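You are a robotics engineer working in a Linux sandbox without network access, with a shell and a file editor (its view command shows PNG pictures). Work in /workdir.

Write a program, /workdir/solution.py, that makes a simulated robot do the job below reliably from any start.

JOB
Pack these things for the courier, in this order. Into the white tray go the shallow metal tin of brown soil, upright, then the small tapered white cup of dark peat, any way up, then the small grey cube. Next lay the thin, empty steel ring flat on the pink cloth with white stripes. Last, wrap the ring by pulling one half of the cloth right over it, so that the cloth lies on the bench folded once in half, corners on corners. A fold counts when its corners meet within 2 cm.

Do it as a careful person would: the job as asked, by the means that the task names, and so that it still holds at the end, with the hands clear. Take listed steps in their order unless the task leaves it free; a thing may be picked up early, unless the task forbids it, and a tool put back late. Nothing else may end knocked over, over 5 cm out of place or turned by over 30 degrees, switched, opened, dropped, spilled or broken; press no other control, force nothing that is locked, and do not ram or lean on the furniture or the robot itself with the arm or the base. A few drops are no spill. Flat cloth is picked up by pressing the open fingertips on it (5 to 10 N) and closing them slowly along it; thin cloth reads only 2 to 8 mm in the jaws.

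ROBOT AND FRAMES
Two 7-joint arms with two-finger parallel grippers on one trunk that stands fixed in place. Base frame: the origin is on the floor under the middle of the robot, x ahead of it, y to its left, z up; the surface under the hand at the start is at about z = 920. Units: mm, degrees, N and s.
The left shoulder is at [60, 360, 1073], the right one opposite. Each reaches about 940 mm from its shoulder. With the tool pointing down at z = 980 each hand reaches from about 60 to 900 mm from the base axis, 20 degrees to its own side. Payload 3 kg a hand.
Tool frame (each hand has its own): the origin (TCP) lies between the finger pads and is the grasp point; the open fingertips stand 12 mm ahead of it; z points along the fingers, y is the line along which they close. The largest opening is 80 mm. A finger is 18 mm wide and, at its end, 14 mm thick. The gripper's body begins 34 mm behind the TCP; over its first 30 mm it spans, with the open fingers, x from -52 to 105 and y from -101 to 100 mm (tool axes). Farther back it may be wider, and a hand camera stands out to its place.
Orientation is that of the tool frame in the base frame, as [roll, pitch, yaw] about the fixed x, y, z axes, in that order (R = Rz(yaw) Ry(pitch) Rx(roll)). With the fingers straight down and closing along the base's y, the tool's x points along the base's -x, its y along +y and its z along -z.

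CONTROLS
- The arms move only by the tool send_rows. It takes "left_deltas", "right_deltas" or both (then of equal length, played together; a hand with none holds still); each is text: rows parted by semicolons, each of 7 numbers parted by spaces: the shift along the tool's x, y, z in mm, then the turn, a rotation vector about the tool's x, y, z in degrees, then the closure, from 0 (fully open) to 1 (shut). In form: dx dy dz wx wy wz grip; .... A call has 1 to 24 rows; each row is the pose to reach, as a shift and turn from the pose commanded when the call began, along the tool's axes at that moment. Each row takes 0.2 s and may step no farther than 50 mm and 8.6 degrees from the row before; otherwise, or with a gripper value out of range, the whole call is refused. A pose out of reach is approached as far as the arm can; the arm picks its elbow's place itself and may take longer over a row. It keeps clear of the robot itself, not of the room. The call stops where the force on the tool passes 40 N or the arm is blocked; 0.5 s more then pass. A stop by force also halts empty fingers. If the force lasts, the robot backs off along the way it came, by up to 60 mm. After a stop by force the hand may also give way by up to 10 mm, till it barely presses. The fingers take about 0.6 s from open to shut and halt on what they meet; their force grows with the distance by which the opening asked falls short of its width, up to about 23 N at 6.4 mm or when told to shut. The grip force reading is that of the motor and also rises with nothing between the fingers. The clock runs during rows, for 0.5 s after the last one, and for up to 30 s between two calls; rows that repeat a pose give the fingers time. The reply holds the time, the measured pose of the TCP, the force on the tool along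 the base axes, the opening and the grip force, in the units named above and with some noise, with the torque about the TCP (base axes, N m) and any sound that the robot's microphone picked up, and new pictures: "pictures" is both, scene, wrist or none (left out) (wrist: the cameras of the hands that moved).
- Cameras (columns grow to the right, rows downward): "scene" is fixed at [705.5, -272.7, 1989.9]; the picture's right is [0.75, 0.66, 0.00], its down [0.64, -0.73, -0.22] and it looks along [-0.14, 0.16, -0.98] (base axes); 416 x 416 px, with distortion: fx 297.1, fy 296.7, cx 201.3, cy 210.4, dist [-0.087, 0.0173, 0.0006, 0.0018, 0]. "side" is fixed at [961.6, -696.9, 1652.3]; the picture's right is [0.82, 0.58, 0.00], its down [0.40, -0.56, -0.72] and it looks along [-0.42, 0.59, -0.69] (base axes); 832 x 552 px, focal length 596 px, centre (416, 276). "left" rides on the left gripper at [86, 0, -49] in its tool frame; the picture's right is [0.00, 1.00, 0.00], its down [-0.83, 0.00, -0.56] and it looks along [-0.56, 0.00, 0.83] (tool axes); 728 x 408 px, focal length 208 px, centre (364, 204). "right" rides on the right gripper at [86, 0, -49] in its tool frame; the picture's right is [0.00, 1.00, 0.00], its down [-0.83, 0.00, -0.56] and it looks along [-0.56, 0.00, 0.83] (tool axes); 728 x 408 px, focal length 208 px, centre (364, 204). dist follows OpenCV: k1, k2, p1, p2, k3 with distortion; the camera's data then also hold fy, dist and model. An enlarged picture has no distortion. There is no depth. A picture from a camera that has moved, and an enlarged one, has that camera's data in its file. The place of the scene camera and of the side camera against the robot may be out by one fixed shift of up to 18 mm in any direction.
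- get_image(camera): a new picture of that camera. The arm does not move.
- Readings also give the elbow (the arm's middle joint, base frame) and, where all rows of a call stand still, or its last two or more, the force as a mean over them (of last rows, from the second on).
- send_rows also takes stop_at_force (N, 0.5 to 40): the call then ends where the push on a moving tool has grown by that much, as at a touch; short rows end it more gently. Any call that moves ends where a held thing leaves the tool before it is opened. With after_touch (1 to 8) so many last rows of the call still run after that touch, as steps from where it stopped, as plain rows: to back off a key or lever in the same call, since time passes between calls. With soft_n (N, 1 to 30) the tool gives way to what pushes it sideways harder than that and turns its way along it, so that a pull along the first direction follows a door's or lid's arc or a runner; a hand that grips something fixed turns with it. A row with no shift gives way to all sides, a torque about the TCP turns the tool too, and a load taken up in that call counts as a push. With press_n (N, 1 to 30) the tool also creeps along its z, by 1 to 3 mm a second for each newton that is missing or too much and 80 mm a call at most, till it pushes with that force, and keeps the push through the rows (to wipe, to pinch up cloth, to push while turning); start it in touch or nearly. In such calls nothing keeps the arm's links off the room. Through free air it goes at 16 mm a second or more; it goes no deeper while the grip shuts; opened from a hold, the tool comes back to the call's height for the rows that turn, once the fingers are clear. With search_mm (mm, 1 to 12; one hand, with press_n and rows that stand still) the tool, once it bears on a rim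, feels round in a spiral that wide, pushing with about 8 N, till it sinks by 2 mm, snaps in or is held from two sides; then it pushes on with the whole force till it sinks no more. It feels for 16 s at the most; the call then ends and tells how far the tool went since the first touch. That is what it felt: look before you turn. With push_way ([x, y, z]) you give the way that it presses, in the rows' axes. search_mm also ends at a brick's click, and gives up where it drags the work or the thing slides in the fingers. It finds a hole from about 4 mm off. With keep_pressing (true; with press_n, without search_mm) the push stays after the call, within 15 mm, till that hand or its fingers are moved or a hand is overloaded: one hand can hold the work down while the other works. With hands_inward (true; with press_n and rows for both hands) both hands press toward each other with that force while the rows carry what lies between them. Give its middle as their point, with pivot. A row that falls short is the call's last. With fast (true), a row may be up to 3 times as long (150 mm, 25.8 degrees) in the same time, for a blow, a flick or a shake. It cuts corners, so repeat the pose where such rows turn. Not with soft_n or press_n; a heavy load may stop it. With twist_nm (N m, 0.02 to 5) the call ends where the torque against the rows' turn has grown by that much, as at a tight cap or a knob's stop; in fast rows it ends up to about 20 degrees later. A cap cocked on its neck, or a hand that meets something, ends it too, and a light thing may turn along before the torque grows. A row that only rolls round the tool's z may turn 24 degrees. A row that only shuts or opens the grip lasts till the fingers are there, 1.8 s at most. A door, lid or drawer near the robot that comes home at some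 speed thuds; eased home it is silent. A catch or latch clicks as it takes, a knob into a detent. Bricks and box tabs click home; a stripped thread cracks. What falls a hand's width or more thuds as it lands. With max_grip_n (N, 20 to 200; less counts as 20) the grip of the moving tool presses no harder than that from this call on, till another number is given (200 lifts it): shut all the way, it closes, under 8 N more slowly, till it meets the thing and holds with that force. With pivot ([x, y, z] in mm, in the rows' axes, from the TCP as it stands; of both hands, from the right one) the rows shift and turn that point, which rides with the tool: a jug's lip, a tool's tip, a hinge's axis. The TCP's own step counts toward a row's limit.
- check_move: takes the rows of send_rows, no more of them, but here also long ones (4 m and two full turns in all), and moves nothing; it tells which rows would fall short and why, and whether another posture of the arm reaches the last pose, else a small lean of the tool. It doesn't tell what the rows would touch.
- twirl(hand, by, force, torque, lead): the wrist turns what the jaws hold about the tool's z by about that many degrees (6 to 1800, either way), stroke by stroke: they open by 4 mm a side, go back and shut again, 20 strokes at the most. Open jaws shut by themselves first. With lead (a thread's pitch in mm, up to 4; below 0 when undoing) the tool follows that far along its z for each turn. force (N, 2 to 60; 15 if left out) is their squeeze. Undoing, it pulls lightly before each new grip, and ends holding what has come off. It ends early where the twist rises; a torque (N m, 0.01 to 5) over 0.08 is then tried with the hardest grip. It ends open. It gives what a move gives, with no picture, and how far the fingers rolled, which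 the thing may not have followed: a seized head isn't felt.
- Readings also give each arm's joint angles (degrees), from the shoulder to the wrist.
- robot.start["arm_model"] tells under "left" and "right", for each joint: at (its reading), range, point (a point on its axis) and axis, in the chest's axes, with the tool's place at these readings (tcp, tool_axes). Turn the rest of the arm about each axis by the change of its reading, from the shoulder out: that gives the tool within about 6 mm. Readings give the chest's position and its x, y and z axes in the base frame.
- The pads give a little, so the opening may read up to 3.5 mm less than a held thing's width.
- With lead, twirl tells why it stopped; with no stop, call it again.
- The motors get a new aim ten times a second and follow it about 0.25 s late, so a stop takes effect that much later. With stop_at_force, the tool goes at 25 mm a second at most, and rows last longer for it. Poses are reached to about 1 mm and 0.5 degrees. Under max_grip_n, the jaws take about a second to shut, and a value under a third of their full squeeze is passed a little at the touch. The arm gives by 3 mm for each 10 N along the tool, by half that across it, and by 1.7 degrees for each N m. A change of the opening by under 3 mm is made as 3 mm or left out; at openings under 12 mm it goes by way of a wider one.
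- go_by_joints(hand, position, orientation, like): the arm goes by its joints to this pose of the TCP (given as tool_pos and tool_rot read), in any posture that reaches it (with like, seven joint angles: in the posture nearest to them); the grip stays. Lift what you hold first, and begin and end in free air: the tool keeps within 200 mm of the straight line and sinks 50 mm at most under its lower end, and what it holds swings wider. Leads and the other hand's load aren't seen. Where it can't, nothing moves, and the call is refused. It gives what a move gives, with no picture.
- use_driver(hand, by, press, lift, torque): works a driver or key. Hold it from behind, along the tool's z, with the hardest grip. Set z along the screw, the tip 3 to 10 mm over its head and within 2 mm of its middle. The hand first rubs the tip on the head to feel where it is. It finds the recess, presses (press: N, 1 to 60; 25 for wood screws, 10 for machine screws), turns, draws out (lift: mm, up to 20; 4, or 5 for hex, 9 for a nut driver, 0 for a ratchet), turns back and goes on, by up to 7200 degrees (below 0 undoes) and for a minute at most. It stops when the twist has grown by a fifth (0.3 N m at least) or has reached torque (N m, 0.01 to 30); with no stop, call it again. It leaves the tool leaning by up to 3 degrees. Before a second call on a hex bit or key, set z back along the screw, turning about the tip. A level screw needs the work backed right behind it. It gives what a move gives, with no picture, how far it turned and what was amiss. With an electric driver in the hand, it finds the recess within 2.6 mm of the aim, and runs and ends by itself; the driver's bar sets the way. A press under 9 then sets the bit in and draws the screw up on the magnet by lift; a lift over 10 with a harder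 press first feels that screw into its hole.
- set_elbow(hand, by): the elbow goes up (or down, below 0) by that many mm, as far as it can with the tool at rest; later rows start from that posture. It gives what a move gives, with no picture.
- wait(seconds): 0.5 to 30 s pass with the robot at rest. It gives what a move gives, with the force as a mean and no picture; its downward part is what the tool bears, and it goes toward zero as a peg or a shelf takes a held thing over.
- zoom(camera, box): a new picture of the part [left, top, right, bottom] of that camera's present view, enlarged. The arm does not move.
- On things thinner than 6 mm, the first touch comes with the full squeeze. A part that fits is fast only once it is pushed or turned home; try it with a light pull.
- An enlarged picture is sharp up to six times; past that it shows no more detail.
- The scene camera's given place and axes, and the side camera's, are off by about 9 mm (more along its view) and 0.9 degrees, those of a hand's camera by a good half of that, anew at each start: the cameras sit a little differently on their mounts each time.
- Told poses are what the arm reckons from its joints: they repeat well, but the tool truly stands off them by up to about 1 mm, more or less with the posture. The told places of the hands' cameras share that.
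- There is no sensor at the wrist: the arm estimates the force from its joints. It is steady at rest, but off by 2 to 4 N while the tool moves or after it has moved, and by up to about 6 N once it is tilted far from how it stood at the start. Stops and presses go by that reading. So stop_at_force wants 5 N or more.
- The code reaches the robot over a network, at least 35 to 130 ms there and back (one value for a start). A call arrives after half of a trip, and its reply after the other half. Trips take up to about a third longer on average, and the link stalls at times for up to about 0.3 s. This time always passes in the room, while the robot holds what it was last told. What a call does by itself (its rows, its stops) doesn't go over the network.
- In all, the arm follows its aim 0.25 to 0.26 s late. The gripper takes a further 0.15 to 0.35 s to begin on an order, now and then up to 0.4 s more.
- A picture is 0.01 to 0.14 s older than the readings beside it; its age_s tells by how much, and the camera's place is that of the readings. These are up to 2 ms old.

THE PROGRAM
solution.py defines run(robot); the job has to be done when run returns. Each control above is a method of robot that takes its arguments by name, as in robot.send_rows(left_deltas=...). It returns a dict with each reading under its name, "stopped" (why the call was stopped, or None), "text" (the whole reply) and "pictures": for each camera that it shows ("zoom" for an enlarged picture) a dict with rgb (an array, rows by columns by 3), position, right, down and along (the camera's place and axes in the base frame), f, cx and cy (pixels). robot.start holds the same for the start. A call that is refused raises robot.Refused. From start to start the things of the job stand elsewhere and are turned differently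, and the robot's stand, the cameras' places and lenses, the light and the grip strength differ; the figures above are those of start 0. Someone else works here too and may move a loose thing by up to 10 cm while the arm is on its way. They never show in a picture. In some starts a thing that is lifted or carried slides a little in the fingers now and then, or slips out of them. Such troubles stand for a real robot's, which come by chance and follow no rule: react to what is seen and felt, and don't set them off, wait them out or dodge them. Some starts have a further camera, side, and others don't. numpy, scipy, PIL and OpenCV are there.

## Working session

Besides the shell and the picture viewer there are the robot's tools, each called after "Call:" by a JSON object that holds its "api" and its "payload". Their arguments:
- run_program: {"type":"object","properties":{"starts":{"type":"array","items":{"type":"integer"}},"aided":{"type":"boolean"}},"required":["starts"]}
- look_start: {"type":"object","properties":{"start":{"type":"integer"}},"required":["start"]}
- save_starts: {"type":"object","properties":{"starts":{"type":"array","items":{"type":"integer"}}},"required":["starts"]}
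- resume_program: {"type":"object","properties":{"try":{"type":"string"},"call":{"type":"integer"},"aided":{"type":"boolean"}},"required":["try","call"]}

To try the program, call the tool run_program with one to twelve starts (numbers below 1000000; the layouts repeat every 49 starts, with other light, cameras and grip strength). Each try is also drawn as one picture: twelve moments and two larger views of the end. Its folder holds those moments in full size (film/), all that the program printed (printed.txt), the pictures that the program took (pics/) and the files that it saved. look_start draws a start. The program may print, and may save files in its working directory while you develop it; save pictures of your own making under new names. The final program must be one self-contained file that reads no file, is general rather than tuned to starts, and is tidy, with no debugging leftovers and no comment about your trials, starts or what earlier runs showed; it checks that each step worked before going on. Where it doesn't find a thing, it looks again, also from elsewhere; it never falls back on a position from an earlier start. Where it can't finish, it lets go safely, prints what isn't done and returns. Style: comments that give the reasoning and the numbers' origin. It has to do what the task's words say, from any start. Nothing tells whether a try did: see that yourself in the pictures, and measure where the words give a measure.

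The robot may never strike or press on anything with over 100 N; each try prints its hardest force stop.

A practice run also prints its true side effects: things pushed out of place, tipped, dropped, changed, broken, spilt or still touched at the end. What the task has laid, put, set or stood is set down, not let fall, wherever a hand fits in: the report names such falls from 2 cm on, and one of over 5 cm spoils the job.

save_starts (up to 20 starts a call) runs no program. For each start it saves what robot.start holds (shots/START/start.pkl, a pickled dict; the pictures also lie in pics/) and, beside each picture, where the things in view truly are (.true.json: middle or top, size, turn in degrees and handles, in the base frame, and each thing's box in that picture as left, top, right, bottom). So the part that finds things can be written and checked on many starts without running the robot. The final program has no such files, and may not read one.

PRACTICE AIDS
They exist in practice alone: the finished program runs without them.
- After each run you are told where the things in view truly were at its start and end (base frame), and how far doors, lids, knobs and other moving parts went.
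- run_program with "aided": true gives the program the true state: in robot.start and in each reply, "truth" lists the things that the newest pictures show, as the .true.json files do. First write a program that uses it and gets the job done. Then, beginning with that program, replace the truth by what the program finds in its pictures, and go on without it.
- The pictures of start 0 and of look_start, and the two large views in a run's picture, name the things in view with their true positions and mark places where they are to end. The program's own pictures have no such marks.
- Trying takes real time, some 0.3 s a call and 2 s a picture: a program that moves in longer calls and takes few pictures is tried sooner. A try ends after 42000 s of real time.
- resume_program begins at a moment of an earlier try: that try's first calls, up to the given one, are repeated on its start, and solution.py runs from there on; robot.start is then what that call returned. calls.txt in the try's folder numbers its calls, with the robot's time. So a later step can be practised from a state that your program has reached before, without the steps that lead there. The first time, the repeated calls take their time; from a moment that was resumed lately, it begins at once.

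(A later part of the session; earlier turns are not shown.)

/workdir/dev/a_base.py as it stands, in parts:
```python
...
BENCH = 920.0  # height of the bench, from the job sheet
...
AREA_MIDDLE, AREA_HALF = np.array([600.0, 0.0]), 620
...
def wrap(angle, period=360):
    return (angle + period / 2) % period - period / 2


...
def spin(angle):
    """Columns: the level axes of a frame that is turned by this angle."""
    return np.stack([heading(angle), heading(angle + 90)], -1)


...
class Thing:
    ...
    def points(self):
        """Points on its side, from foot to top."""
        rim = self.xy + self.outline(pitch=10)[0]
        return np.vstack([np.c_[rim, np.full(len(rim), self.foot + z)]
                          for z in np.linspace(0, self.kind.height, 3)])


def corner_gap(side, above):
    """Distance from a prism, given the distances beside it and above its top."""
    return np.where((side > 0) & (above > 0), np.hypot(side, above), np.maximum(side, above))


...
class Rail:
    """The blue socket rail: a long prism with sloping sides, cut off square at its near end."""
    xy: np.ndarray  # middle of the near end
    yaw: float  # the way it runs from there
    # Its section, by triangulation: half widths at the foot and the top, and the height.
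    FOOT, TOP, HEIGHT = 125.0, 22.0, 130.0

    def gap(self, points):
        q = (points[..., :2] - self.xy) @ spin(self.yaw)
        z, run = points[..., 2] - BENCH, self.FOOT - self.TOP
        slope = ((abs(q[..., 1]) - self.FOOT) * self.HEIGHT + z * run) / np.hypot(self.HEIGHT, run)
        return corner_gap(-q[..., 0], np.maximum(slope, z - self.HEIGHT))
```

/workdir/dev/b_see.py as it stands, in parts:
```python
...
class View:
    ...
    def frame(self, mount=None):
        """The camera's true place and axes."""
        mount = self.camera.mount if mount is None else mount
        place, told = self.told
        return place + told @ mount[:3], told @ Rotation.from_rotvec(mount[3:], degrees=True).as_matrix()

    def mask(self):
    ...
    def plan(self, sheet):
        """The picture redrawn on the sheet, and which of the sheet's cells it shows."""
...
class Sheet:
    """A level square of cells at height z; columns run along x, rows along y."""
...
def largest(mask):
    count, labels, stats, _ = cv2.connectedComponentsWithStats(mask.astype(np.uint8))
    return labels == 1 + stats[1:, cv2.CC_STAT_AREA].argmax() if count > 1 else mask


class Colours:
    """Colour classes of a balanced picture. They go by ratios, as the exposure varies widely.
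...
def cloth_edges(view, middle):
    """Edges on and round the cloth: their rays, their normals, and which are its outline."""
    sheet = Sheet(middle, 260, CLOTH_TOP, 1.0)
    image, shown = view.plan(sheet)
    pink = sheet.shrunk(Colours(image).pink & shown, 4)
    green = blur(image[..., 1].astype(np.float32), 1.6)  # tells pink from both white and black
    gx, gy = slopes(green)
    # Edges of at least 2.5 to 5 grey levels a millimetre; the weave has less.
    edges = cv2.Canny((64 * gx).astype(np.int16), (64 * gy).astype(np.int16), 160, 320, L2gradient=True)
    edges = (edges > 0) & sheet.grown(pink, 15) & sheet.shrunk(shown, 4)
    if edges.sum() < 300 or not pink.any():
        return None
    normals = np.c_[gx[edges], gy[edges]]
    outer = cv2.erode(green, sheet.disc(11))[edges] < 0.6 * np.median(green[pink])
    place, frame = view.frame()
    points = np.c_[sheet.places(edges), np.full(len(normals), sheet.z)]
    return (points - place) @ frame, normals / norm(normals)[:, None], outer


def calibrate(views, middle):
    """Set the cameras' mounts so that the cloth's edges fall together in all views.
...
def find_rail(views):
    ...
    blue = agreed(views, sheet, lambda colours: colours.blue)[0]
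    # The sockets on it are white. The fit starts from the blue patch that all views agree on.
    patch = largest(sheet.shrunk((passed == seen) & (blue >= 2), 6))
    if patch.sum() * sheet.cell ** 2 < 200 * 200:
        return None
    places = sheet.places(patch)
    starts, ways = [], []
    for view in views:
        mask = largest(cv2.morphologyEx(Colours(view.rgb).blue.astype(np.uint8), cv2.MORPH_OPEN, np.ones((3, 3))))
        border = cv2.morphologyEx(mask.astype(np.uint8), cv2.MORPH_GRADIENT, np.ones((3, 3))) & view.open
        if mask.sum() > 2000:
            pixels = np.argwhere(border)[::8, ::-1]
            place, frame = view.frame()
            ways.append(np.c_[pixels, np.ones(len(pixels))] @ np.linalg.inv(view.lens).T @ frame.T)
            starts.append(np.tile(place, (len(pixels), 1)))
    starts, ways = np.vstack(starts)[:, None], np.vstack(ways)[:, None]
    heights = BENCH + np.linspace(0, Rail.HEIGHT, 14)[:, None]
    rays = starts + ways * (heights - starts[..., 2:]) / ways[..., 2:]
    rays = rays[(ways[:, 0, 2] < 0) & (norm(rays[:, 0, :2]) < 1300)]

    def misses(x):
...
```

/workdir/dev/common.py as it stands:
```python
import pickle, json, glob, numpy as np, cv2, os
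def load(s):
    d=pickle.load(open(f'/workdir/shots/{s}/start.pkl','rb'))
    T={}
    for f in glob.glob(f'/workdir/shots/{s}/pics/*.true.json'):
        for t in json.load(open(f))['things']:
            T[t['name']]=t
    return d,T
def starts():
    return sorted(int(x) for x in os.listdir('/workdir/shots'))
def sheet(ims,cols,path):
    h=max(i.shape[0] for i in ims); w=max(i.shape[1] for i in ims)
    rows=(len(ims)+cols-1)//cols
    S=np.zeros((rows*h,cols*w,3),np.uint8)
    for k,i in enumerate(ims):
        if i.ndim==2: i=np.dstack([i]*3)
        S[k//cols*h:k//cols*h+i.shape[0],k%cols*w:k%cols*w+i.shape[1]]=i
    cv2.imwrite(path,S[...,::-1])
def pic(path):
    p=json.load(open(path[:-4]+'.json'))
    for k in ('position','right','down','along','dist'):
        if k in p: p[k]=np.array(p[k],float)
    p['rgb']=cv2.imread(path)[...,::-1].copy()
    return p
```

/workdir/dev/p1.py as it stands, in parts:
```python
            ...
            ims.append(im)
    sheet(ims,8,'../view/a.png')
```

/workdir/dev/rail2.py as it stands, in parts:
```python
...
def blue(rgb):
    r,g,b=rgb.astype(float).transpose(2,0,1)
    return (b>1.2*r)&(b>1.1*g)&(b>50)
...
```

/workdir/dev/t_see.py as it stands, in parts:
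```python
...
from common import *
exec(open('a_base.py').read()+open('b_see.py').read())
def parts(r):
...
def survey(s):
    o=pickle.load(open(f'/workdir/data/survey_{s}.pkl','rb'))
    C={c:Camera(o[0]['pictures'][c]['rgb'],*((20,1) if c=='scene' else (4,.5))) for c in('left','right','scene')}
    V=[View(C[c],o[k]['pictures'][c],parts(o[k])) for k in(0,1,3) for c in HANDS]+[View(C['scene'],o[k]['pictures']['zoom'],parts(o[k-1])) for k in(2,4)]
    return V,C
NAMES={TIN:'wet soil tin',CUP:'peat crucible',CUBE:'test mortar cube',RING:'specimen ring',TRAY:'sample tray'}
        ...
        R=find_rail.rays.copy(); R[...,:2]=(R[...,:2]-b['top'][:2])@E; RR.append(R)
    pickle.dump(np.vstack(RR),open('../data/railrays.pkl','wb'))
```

```bash
cd /workdir/dev; cat > t_rail.py <<'E'
from common import *
R=pickle.load(open('../data/railrays.pkl','rb'))
print(R.shape)
# draw rays in section (y,z) for those with x>-150, and in (x,z) for y in the middle
W=900
A=np.full((500,W,3),255,np.float32); B=np.full((500,W,3),255,np.float32)
acc=np.zeros((500,W),np.float32); acc2=np.zeros((500,W),np.float32)
for r in R:
    a,b=r[0],r[-1]; b=a+(b-a)*1.25
    if min(a[0],b[0])>-200 and max(a[0],b[0])<350:
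        t=np.zeros((500,W),np.uint8)
        cv2.line(t,(int((a[1]-350)*3),int(490-(a[2]-920)*3)),(int((b[1]-350)*3),int(490-(b[2]-920)*3)),1,1); acc+=t
im=np.clip(255-60*np.log1p(acc),0,255).astype(np.uint8); im=np.dstack([im]*3)
for y in range(350,650,25): cv2.line(im,((y-350)*3,485),((y-350)*3,500),(255,0,0)); cv2.putText(im,str(y),((y-350)*3,480),0,.4,(255,0,0))
for z in range(0,160,20): cv2.putText(im,str(z),(0,490-z*3),0,.4,(255,0,0)); cv2.line(im,(0,490-3*z),(W,490-3*z),(255,200,200))
P=np.array([(503-125,0),(503-22,130),(503+22,130),(503+125,0)]); cv2.polylines(im,[np.c_[(P[:,0]-350)*3,490-3*P[:,1]].astype(np.int32)],False,(0,160,0),1)
cv2.imwrite('../view/a.png',im[...,::-1])
E
python t_rail.py
```

```text
(10227, 14, 3)
```

View /workdir/view/a.png

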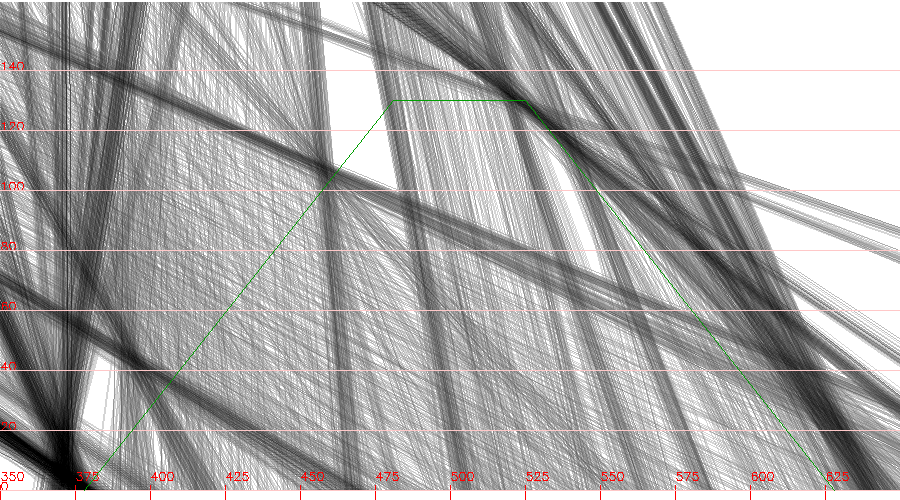

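```bash
cd /workdir/dev; python - <<'E'
s=open('b_see.py').read()
old=s[s.index("        mask = largest(cv2.morphologyEx(Colours(view.rgb).blue"):s.index("            place, frame = view.frame()\n            ways.append")]
new='''        mask = largest(cv2.morphologyEx(Colours(view.rgb).blue.astype(np.uint8), cv2.MORPH_OPEN, np.ones((3, 3))))
        if mask.sum() > 2000:
            pixels = cv2.findContours(mask.astype(np.uint8), cv2.RETR_EXTERNAL, cv2.CHAIN_APPROX_NONE)[0][0][::3, 0]
            pixels = pixels[view.open[pixels[:, 1], pixels[:, 0]] > 0]
'''
s=s.replace(old,new)
open('b_see.py','w').write(s)
s=open('a_base.py').read()
old=s[s.index("    # Its section, by triangulation"):]
new='''    # Its section, by triangulation: half widths at the foot and the top, its height, and the
    # height of the upright lip at its foot.
    FOOT, TOP, HEIGHT, LIP = 128.0, 22.0, 130.0, 10.0

    def gap(self, points):
        q = (points[..., :2] - self.xy) @ spin(self.yaw)
        side, z = abs(q[..., 1]) - self.FOOT, points[..., 2] - BENCH
        run, rise = self.FOOT - self.TOP, self.HEIGHT - self.LIP
        slope = (side * rise + (z - self.LIP) * run) / np.hypot(rise, run)
        return corner_gap(-q[..., 0], np.maximum(np.maximum(slope, side), z - self.HEIGHT))
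'''
s=s.replace(old,new)
open('a_base.py','w').write(s)
E
python t_see.py | grep rail; cat > t_rail.py <<'E'
from common import *
R=pickle.load(open('../data/railrays.pkl','rb'))
print(R.shape)
W=900
def draw(ax,x0,sel):
    acc=np.zeros((500,W),np.float32)
    for r in R:
        a,b=r[0],r[-1]; b=a+(b-a)*1.25
        if sel(a,b):
            t=np.zeros((500,W),np.uint8)
            cv2.line(t,(int((a[ax]-x0)*3),int(490-(a[2]-920)*3)),(int((b[ax]-x0)*3),int(490-(b[2]-920)*3)),1,1); acc+=t
    im=np.clip(255-60*np.log1p(acc),0,255).astype(np.uint8); im=np.dstack([im]*3)
    for y in range(x0,x0+300,25): cv2.line(im,((y-x0)*3,485),((y-x0)*3,500),(255,0,0)); cv2.putText(im,str(y),((y-x0)*3,480),0,.4,(255,0,0))
    for z in range(0,160,20): cv2.putText(im,str(z),(0,490-z*3),0,.4,(255,0,0)); cv2.line(im,(0,490-3*z),(W,490-3*z),(255,200,200))
    return im
im=draw(1,350,lambda a,b:min(a[0],b[0])>-200 and max(a[0],b[0])<350)
P=np.array([(501-128,0),(501-128,10),(501-22,130),(501+22,130),(501+128,10),(629,0)]); cv2.polylines(im,[np.c_[(P[:,0]-350)*3,490-3*P[:,1]].astype(np.int32)],False,(0,160,0),1)
im2=draw(0,-350,lambda a,b:400<a[1]<600 and min(a[0],b[0])<-215)
cv2.imwrite('../view/a.png',np.vstack([im,im2])[...,::-1])
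E
python t_rail.py
```

```text
   rail [-228.43  507.19] 0.0 0.1s
   rail [-231.7   500.88] 0.35 0.1s
   rail [-233.19  502.52] 0.33 0.1s
   rail [-230.84  504.88] -0.12 0.1s
   rail [-234.34  501.35] 0.3 0.1s
   rail [-232.64  503.52] 0.45 0.1s
   rail [-232.9   505.28] 0.3 0.2s
   rail [-231.3   507.86] -0.15 0.1s
   rail [-231.8  505.8] 0.16 0.1s
(7913, 14, 3)
```

View /workdir/view/a.png

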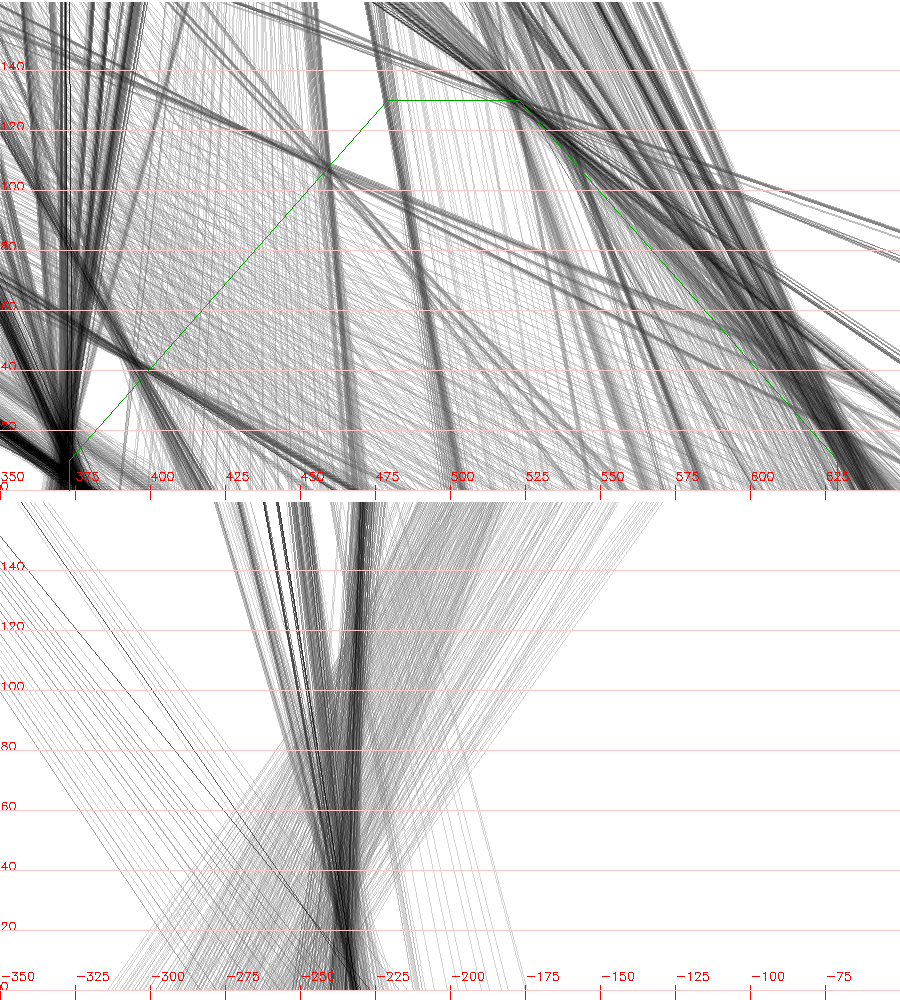

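```bash
cd /workdir/dev; sed -i 's/FOOT, TOP, HEIGHT, LIP = 128.0, 22.0, 130.0, 10.0/FOOT, TOP, HEIGHT, LIP = 131.0, 23.0, 130.0, 10.0/' a_base.py; python t_see.py | grep rail; cat > t_gap.py <<'E'
from t_see import *
for s in starts():
    T=load(s)[1]; b=T['island right side']; E=spin(b['yaw']+90)
    rail=Rail(np.array(b['top'][:2])+E@[-233,504],b['yaw']+90)
    line='%2d yaw %4.0f rail(%4.0f %4.0f)'%(s,b['yaw']+90,*rail.xy)
    for k,n in NAMES.items():
        th=Thing(k,np.array(T[n]['centre'][:2]),T[n].get('yaw',0))
        line+=' %s(%4.0f %4.0f|%3.0f)'%(k.name,*th.xy,rail.gap(th.points()).min())
    c=T['dish cloth']
    print(line,'cloth',np.round(c['centre'][:2]),round(c['yaw']),'cubeyaw',round(wrap(T['test mortar cube']['yaw']-b['yaw'],90)))
print(T.keys())
E
python t_gap.py
```

```text
   rail [-228.28  509.94] 0.01 0.1s
   rail [-231.77  499.72] 0.68 0.1s
   rail [-233.04  501.53] 0.59 0.1s
   rail [-230.68  507.8 ] -0.1 0.1s
   rail [-234.41  502.61] 0.49 0.1s
   rail [-232.56  502.28] 0.83 0.1s
   rail [-232.93  503.66] 0.65 0.1s
   rail [-231.48  507.69] 0.16 0.1s
   rail [-231.7   508.19] 0.19 0.1sTraceback (most recent call last):
  File "/workdir/dev/t_gap.py", line 10, in <module>
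    print(line,'cloth',np.round(c['centre'][:2]),round(c['yaw']),'cubeyaw',round(wrap(T['test mortar cube']['yaw']-b['yaw'],90)))
                                                       ~^^^^^^^
KeyError: 'yaw'
```

```bash
cd /workdir/dev; sed -i "s/,round(c\['yaw'\])//" t_gap.py; python t_gap.py
```

```text
 0 yaw  -45 rail( 828  380) tin( 763  356| -1) cup( 462   81|320) cube( 701  192| 57) ring( 659 -436|533) tray( 783   69| 33) cloth [ 523. -129.] cubeyaw 30
 1 yaw    0 rail( 367  454) tin( 386  203| 90) cup( 416  130|171) cube( 422  290|  8) ring( 817   20|271) tray( 569  159| 74) cloth [ 511. -121.] cubeyaw 0
 2 yaw    0 rail( 417  504) tin( 383  345| 15) cup( 445  141|209) cube( 394  232|111) ring( 849  -76|417) tray( 600  225| 52) cloth [561. -71.] cubeyaw 12
 3 yaw    0 rail( 367  404) tin( 355   73|171) cup( 333  209| 49) cube( 488   39|203) ring( 711 -220|461) tray( 579  181|  3) cloth [ 511. -171.] cubeyaw 16
 4 yaw  -45 rail( 828  309) tin( 771  296|  1) cup( 655  -62|231) cube( 653  192| 61) ring( 618 -486|548) tray( 779   22|  9) cloth [ 523. -199.] cubeyaw -28
 5 yaw    0 rail( 417  454) tin( 435  191|102) cup( 359   47|259) cube( 424  267| 29) ring( 767  125|166) tray( 605  225|  9) cloth [ 561. -121.] cubeyaw -11
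 6 yaw    0 rail( 367  454) tin( 341  278| 22) cup( 321  138|168) cube( 431  116|174) ring( 814   -5|296) tray( 575  180| 48) cloth [ 511. -121.] cubeyaw 24
 7 yaw    0 rail( 367  454) tin( 370  146|147) cup( 322   54|250) cube( 415  290|  8) ring( 821 -251|542) tray( 565  207| 14) cloth [ 511. -121.] cubeyaw 0
 8 yaw    0 rail( 417  504) tin( 427  231|113) cup( 442  126|224) cube( 399  320| 21) ring( 762   41|300) tray( 604  269| 14) cloth [561. -71.] cubeyaw 19
 9 yaw    0 rail( 417  454) tin( 386  245| 54) cup( 381   94|209) cube( 486  290|  8) ring( 873  -73|364) tray( 632  190| 36) cloth [ 561. -121.] cubeyaw 0
10 yaw    0 rail( 467  454) tin( 507  245| 48) cup( 431  244| 64) cube( 434  129|171) ring( 849 -229|520) tray( 666  157| 54) cloth [ 611. -121.] cubeyaw -14
11 yaw  -45 rail( 828  380) tin( 756  366| 11) cup( 583   92|223) cube( 713  268|  1) ring( 836 -190|234) tray( 817   63| 16) cloth [ 523. -129.] cubeyaw -45
12 yaw  -45 rail( 758  380) tin( 581  191| 98) cup( 496  105|226) cube( 663  325|  0) ring( 545 -333|492) tray( 760   75| -2) cloth [ 452. -129.] cubeyaw 7
13 yaw    0 rail( 367  454) tin( 325  236| 67) cup( 307  128|182) cube( 391  126|162) ring( 810 -116|407) tray( 546  180| 48) cloth [ 511. -121.] cubeyaw -41
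14 yaw    0 rail( 417  504) tin( 454  220|124) cup( 379  135|218) cube( 472  340|  8) ring( 820  -98|439) tray( 615  222| 50) cloth [561. -71.] cubeyaw 0
15 yaw    0 rail( 317  454) tin( 387   73|220) cup( 267  135|172) cube( 277  252| 47) ring( 724 -166|457) tray( 526  215|  7) cloth [ 461. -121.] cubeyaw 27
16 yaw  -45 rail( 758  380) tin( 704  205|  1) cup( 579  120|156) cube( 705  374|  1) ring( 677 -226|323) tray( 715   12| 72) cloth [ 452. -129.] cubeyaw -19
17 yaw    0 rail( 367  454) tin( 333  207| 91) cup( 420   98|203) cube( 320  101|192) ring( 816 -229|520) tray( 570  180| 48) cloth [ 511. -121.] cubeyaw 36
18 yaw    0 rail( 417  504) tin( 388  261| 86) cup( 468  139|212) cube( 373  395| 13) ring( 810 -176|517) tray( 622  230| 48) cloth [561. -71.] cubeyaw -17
19 yaw    0 rail( 417  404) tin( 387  118|128) cup( 471   96|154) cube( 488  240|  8) ring( 850 -138|379) tray( 636  105| 68) cloth [ 561. -171.] cubeyaw 0
20 yaw    0 rail( 417  454) tin( 488  199| 94) cup( 399   93|208) cube( 390  209| 83) ring( 872  -90|381) tray( 631  180| 48) cloth [ 561. -121.] cubeyaw 17
21 yaw    0 rail( 417  354) tin( 377  262| 10) cup( 370   46|161) cube( 367  371| 16) ring( 844 -150|341) tray( 539   69| 44) cloth [ 561. -221.] cubeyaw -29
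22 yaw    0 rail( 417  454) tin( 387  197|100) cup( 410   94|206) cube( 448  290|  8) ring( 785 -259|550) tray( 591  180| 48) cloth [ 561. -121.] cubeyaw 0
23 yaw    0 rail( 417  454) tin( 418  194| 99) cup( 413   81|220) cube( 385  302| 13) ring( 875  -11|302) tray( 612  180| 48) cloth [ 561. -121.] cubeyaw 19
24 yaw    0 rail( 467  404) tin( 432  154| 94) cup( 516   31|219) cube( 519  240|  8) ring( 850 -196|437) tray( 682  141| 32) cloth [ 611. -171.] cubeyaw 0
25 yaw    0 rail( 367  454) tin( 340  225| 72) cup( 316   -4|309) cube( 426  290|  8) ring( 719 -196|487) tray( 564  196| 38) cloth [ 511. -121.] cubeyaw 0
26 yaw    0 rail( 467  454) tin( 488  199| 94) cup( 480  108|192) cube( 536  290|  8) ring( 838 -244|535) tray( 687  208|  1) cloth [ 611. -121.] cubeyaw 0
27 yaw    0 rail( 417  354) tin( 442   91|102) cup( 365  -13|219) cube( 375  398| 10) ring( 726    0|191) tray( 580   63| 65) cloth [ 561. -221.] cubeyaw -18
28 yaw    0 rail( 417  454) tin( 474  198| 95) cup( 380   78|225) cube( 374  509| 16) ring( 855 -251|542) tray( 643  145| 79) cloth [ 561. -121.] cubeyaw 5
29 yaw    0 rail( 417  354) tin( 364  201| 28) cup( 476   -4|205) cube( 365  381| 19) ring( 861 -312|503) tray( 621  121| -1) cloth [ 561. -221.] cubeyaw -25
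30 yaw    0 rail( 417  504) tin( 369  325| 38) cup( 382  199|155) cube( 442  301| 43) ring( 760 -100|441) tray( 581  255| 19) cloth [561. -71.] cubeyaw -9
31 yaw    0 rail( 417  454) tin( 432  143|150) cup( 362  -44|348) cube( 391  298|  3) ring( 826 -204|495) tray( 621  208| 15) cloth [ 561. -121.] cubeyaw -7
32 yaw    0 rail( 417  454) tin( 382  339|  5) cup( 399  163|138) cube( 414  248| 41) ring( 854 -156|447) tray( 612  204| 13) cloth [ 561. -121.] cubeyaw 31
33 yaw    0 rail( 417  454) tin( 378  126|171) cup( 460  229| 72) cube( 375  207| 98) ring( 822   58|233) tray( 630  183| 23) cloth [ 561. -121.] cubeyaw -20
34 yaw    0 rail( 367  454) tin( 330  265| 39) cup( 322  100|205) cube( 341  503| -1) ring( 732   19|272) tray( 535  146| 74) cloth [ 511. -121.] cubeyaw -6
35 yaw  -45 rail( 828  450) tin( 624  248|126) cup( 561  178|228) cube( 724  321| -2) ring( 713 -243|408) tray( 731  112| 72) cloth [523. -58.] cubeyaw 40
36 yaw    0 rail( 417  504) tin( 372  377| 15) cup( 406  175|175) cube( 486  175|167) ring( 873  -50|391) tray( 633  230| 48) cloth [561. -71.] cubeyaw -15
37 yaw    0 rail( 417  454) tin( 443  220| 73) cup( 410  146|154) cube( 471  290|  8) ring( 860  -58|349) tray( 613  180| 48) cloth [ 561. -121.] cubeyaw 0
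38 yaw  -45 rail( 828  380) tin( 527  152|218) cup( 684  166| 99) cube( 668  278| 42) ring( 621 -339|492) tray( 779   41| 48) cloth [ 523. -129.] cubeyaw -41
39 yaw    0 rail( 467  404) tin( 469  110|133) cup( 416 -156|409) cube( 492  202| 45) ring( 826  -34|275) tray( 656  144| 41) cloth [ 611. -171.] cubeyaw 3
dict_keys(['wet soil tin', 'sample tray', 'peat crucible', 'test mortar cube', 'specimen ring', 'dish cloth', 'island right side', 'rubber bung'])
```

```bash
cd /workdir/dev; cat > t_plan.py <<'E'
from t_see import *
ims=[]
for s in (0,5,16,28,32,39):
    V,C=survey(s); T=load(str(s).strip('b'))[1]
    calibrate(V,T['dish cloth']['centre'])
    sh=Sheet(AREA_MIDDLE,AREA_HALF,BENCH+10,2.2)
    P=[v.plan(sh) for v in V]
    A=np.array([np.where(m[...,None],i,np.nan) for i,m in P],np.float32)
    im=np.nan_to_num(np.nanmedian(A,0)).astype(np.uint8)
    ims.append(np.ascontiguousarray(im.transpose(1,0,2)[::-1,::-1]))
sheet(ims,3,'../view/a.png')
E
python t_plan.py 2>&1 | grep -v Warn; grep -l -i stamp ../shots/*/pics/*.true.json | wc -l; python - <<'E'
import sys; sys.path.insert(0,'/workdir/dev')
from common import *
import collections
c=collections.Counter()
for s in starts():
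    c.update(load(s)[1].keys())
print(c)
E
```

```text
  im=np.nan_to_num(np.nanmedian(A,0)).astype(np.uint8)
60
Counter({'wet soil tin': 40, 'sample tray': 40, 'peat crucible': 40, 'test mortar cube': 40, 'specimen ring': 40, 'dish cloth': 40, 'island right side': 40, 'rubber bung': 33, 'rubber stamp': 15, 'red clay sample bag': 7})
```

View /workdir/view/a.png

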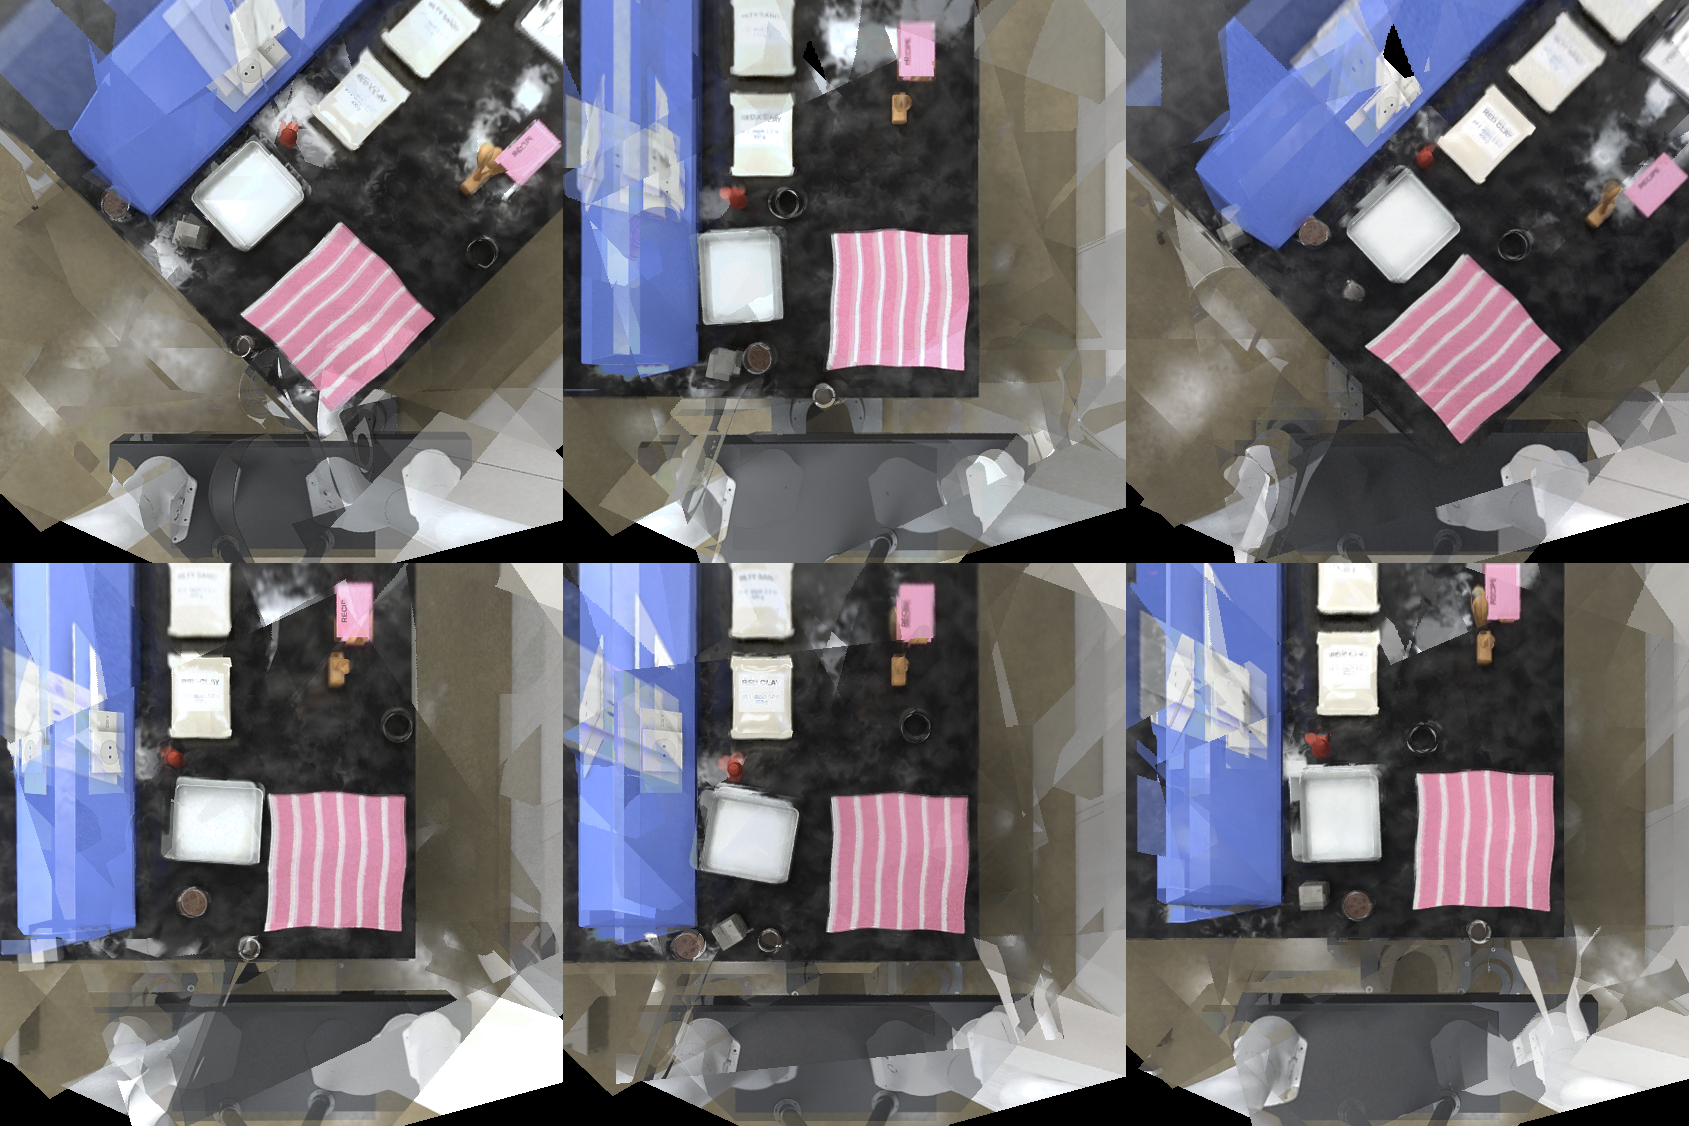

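View /workdir/start0/pics/000_side.png

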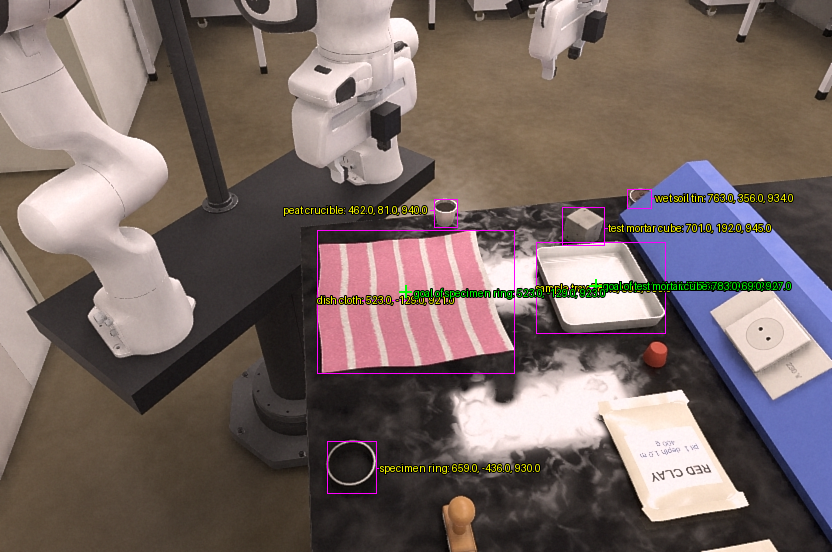

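```bash
cd /workdir/dev; python - <<'E'
from common import *
o=pickle.load(open('../data/survey_34b.pkl','rb'))
print(o[1]['text']); print({k:v for k,v in o[1].items() if k not in('text','pictures')})
print(o[0]['arm_model']['left'])
print({k:v for k,v in o[0]['pictures']['scene'].items() if k!='rgb'})
print({k:v for k,v in o[2]['pictures']['zoom'].items() if k!='rgb'}, o[2].keys())
E
ls ../runs | tail -5; cat ../runs/$(ls ../runs | tail -1)/log.txt | tail -30 | cut -c1-400
```

```text
clock: 3.4
left_tool_pos: [509.6, 59.9, 1259.8]
left_tool_rot: [-179.9, -25.1, 89.8]
left_force: [-2.7, -1.1, 1.0]
left_torque: [-0.09, -0.15, -0.16]
left_grip_width: 79.9
left_grasp_force: 0.0
left_joint angles: [22.7, 9.2, 21.5, 79.0, -22.3, 109.4, -50.0]
left_elbow: [164.9, 282.9, 1373.1]
right_tool_pos: [520.0, -419.7, 1260.1]
right_tool_rot: [180.0, -14.9, -160.2]
right_force: [0.7, -0.1, -0.2]
right_torque: [-0.11, 0.08, -0.17]
right_grip_width: 79.9
right_grasp_force: 0.1
right_joint angles: [4.0, -7.2, -7.7, 96.9, -7.0, 103.8, -24.2]
right_elbow: [102.1, -367.9, 1397.0]
left joints allow a turn about the tool's z of: [160.0, -170.0]
right joints allow a turn about the tool's z of: [140.0, -180.0]
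chest position: [-0.1, 0.0, 1073.1]
chest axes: [[1.0, -0.0001, 0.0], [0.0001, 1.0, 0.0], [0.0, 0.0, 1.0]]
{'stopped': None, 'clock': 3.4, 'left_tool_pos': [509.6, 59.9, 1259.8], 'left_tool_rot': [-179.9, -25.1, 89.8], 'left_force': [-2.7, -1.1, 1.0], 'left_torque': [-0.09, -0.15, -0.16], 'left_grip_width': 79.9, 'left_grasp_force': 0.0, 'left_joint angles': [22.7, 9.2, 21.5, 79.0, -22.3, 109.4, -50.0], 'left_elbow': [164.9, 282.9, 1373.1], 'right_tool_pos': [520.0, -419.7, 1260.1], 'right_tool_rot': [180.0, -14.9, -160.2], 'right_force': [0.7, -0.1, -0.2], 'right_torque': [-0.11, 0.08, -0.17], 'right_grip_width': 79.9, 'right_grasp_force': 0.1, 'right_joint angles': [4.0, -7.2, -7.7, 96.9, -7.0, 103.8, -24.2], 'right_elbow': [102.1, -367.9, 1397.0], "left joints allow a turn about the tool's z of": [160.0, -170.0], "right joints allow a turn about the tool's z of": [140.0, -180.0], 'chest position': [-0.1, 0.0, 1073.1], 'chest axes': [[1.0, -0.0001, 0.0], [0.0001, 1.0, 0.0], [0.0, 0.0, 1.0]], 'truth': [{'name': 'wet soil tin', 'centre': [330.0, 265.0, 934.0], 'size': [60.0, 60.0, 28.0], 'yaw': -75.0, 'tilt': 0, 'foot_top_z': [920.0, 948.0]}, {'name': 'sample tray', 'centre': [535.0, 146.0, 935.0], 'size': [190.0, 170.0, 30.0], 'yaw': -83.0, 'tilt': 0, 'foot_top_z': [920.0, 950.0]}, {'name': 'peat crucible', 'centre': [322.0, 100.0, 940.0], 'size': [46.0, 44.0, 40.0], 'yaw': -177.0, 'tilt': 0, 'foot_top_z': [920.0, 960.0]}, {'name': 'test mortar cube', 'centre': [341.0, 503.0, 945.0], 'size': [50.0, 50.0, 50.0], 'yaw': 84.0, 'tilt': 0, 'foot_top_z': [920.0, 970.0]}, {'name': 'specimen ring', 'centre': [732.0, 19.0, 930.0], 'size': [64.0, 64.0, 20.0], 'yaw': 86.0, 'tilt': 0, 'foot_top_z': [920.0, 940.0]}, {'name': 'dish cloth', 'centre': [511.0, -121.0, 921.0], 'corners':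 [[657.0, -274.0, 921.0], [659.0, 29.0, 921.0], [355.0, 37.0, 921.0], [353.0, -265.0, 921.0]], 'top_z': 923.0, 'own_corners': [[355.0, 37.0, 921.0], [353.0, -265.0, 921.0], [657.0, -274.0, 921.0], [659.0, 29.0, 921.0]], 'lies_open': 1.0}, {'name': 'island right side', 'top': [600.0, -50.0, 920.0], 'size': [400.0, 440.0], 'yaw': -90.0}, {'name': 'rubber bung', 'centre': [713.0, 240.0, 934.0], 'size': [34.0, 34.0, 28.0], 'yaw': -90.0, 'tilt': 0, 'foot_top_z': [920.0, 948.0]}]}
{'at': [2.23, -25.77, 3.13, 122.28, 1.36, 83.45, 4.89], 'range': [[-164.0, 164.0], [-99.0, 99.0], [-164.0, 164.0], [6.0, 174.0], [-164.0, 164.0], [-33.0, 179.0], [-209.0, 119.0]], 'point': [[60.0, 360.0, 0.0], [60.0, 360.0, 0.0], [-77.3, 365.3, 284.6], [-3.3, 358.0, 320.4], [386.0, 322.7, 358.6], [386.0, 322.7, 358.6], [473.7, 315.2, 251.6]], 'axis': [[0.0, 0.0, -1.0], [0.0389, 0.9992, 0.0], [0.4345, -0.0169, -0.9005], [0.088, 0.9958, 0.0237], [-0.9899, 0.0847, 0.1138], [0.0853, 0.9964, 0.0001], [-0.0002, -0.0001, 1.0]], 'slides': [False, False, False, False, False, False, False], 'tcp': [473.7, 315.2, 151.6], 'tool_axes': [[-1.0, 0.0001, -0.0002], [0.0001, 1.0, 0.0001], [0.0002, 0.0001, -1.0]]}
{'position': array([ 331.5,   74. , 2043.2]), 'right': array([ 0.5328, -0.8462,  0.    ]), 'down': array([-0.8433, -0.531 , -0.0833]), 'along': array([ 0.0705,  0.0444, -0.9965]), 'f': 341.5, 'cx': 201.3, 'cy': 210.4, 'fy': 341.0, 'dist': array([-0.087 ,  0.0173,  0.0006,  0.0018,  0.    ]), 'model': 'radial', 'age_s': 0.129}
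{'position': array([ 331.5,   74. , 2043.2]), 'right': array([ 0.5328, -0.8462,  0.    ]), 'down': array([-0.8433, -0.531 , -0.0833]), 'along': array([ 0.0705,  0.0444, -0.9965]), 'f': 505.0, 'cx': 131.9, 'cy': 265.7, 'age_s': 0.127} dict_keys(['stopped', 'text', '1.48 times; it has an f, cx and cy of its own', 'truth', 'pictures'])
006_start34
006_start39
006_start5
006_start6
007_start34
right_elbow: [-106.0, -341.1, 1353.9]
left joints allow a turn about the tool's z of: [230.0, -210.0]
chest position: [-0.1, 0.0, 1073.1]
chest axes: [[1.0, 0.0001, 0.0], [-0.0001, 1.0, 0.0], [0.0, 0.0, 1.0]]
331 0 every row is in reach
325 -10 every row is in reach
331 -15 every row is in reach
331 -20 every row is in reach
331 -30 left hand would fall short: row 4, 5 (row 4: joint 2, 4 at its end (1 is at the shoulder); short by 21.0 mm and 0.0 degrees; another posture of the arm reaches the last pose)
t=20.2 None [] ('left', [300.2, 503.3, 1000.2], [-2.9, 0.7, 2.1], 79.9, 0.0)
clock: 20.2
left_tool_pos: [300.2, 503.3, 1000.2]
left_tool_rot: [180.0, 15.1, 174.2]
left_force: [-2.9, 0.7, 2.1]
left_torque: [0.08, -0.12, -0.38]
left_grip_width: 79.9
left_grasp_force: 0.0
left_joint angles: [10.4, -82.1, -56.7, 173.8, -56.0, 70.4, -0.6]
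left_elbow: [-228.9, 483.2, 1160.9]
right_tool_pos: [328.5, -479.3, 1217.8]
right_tool_rot: [-179.9, -9.6, -135.1]
right_force: [0.3, 0.8, 0.8]
right_torque: [-0.22, 0.18, -0.17]
right_grip_width: 79.9
right_grasp_force: 0.1
right_joint angles: [-9.3, -45.3, -5.5, 136.1, -12.2, 94.1, -58.3]
right_elbow: [-106.0, -341.1, 1353.9]
left joints allow a turn about the tool's z of: [90.0, -120.0]
chest position: [0.0, 0.0, 1073.1]
chest axes: [[1.0, -0.0001, 0.0], [0.0001, 1.0, 0.0001], [0.0, -0.0001, 1.0]]
```

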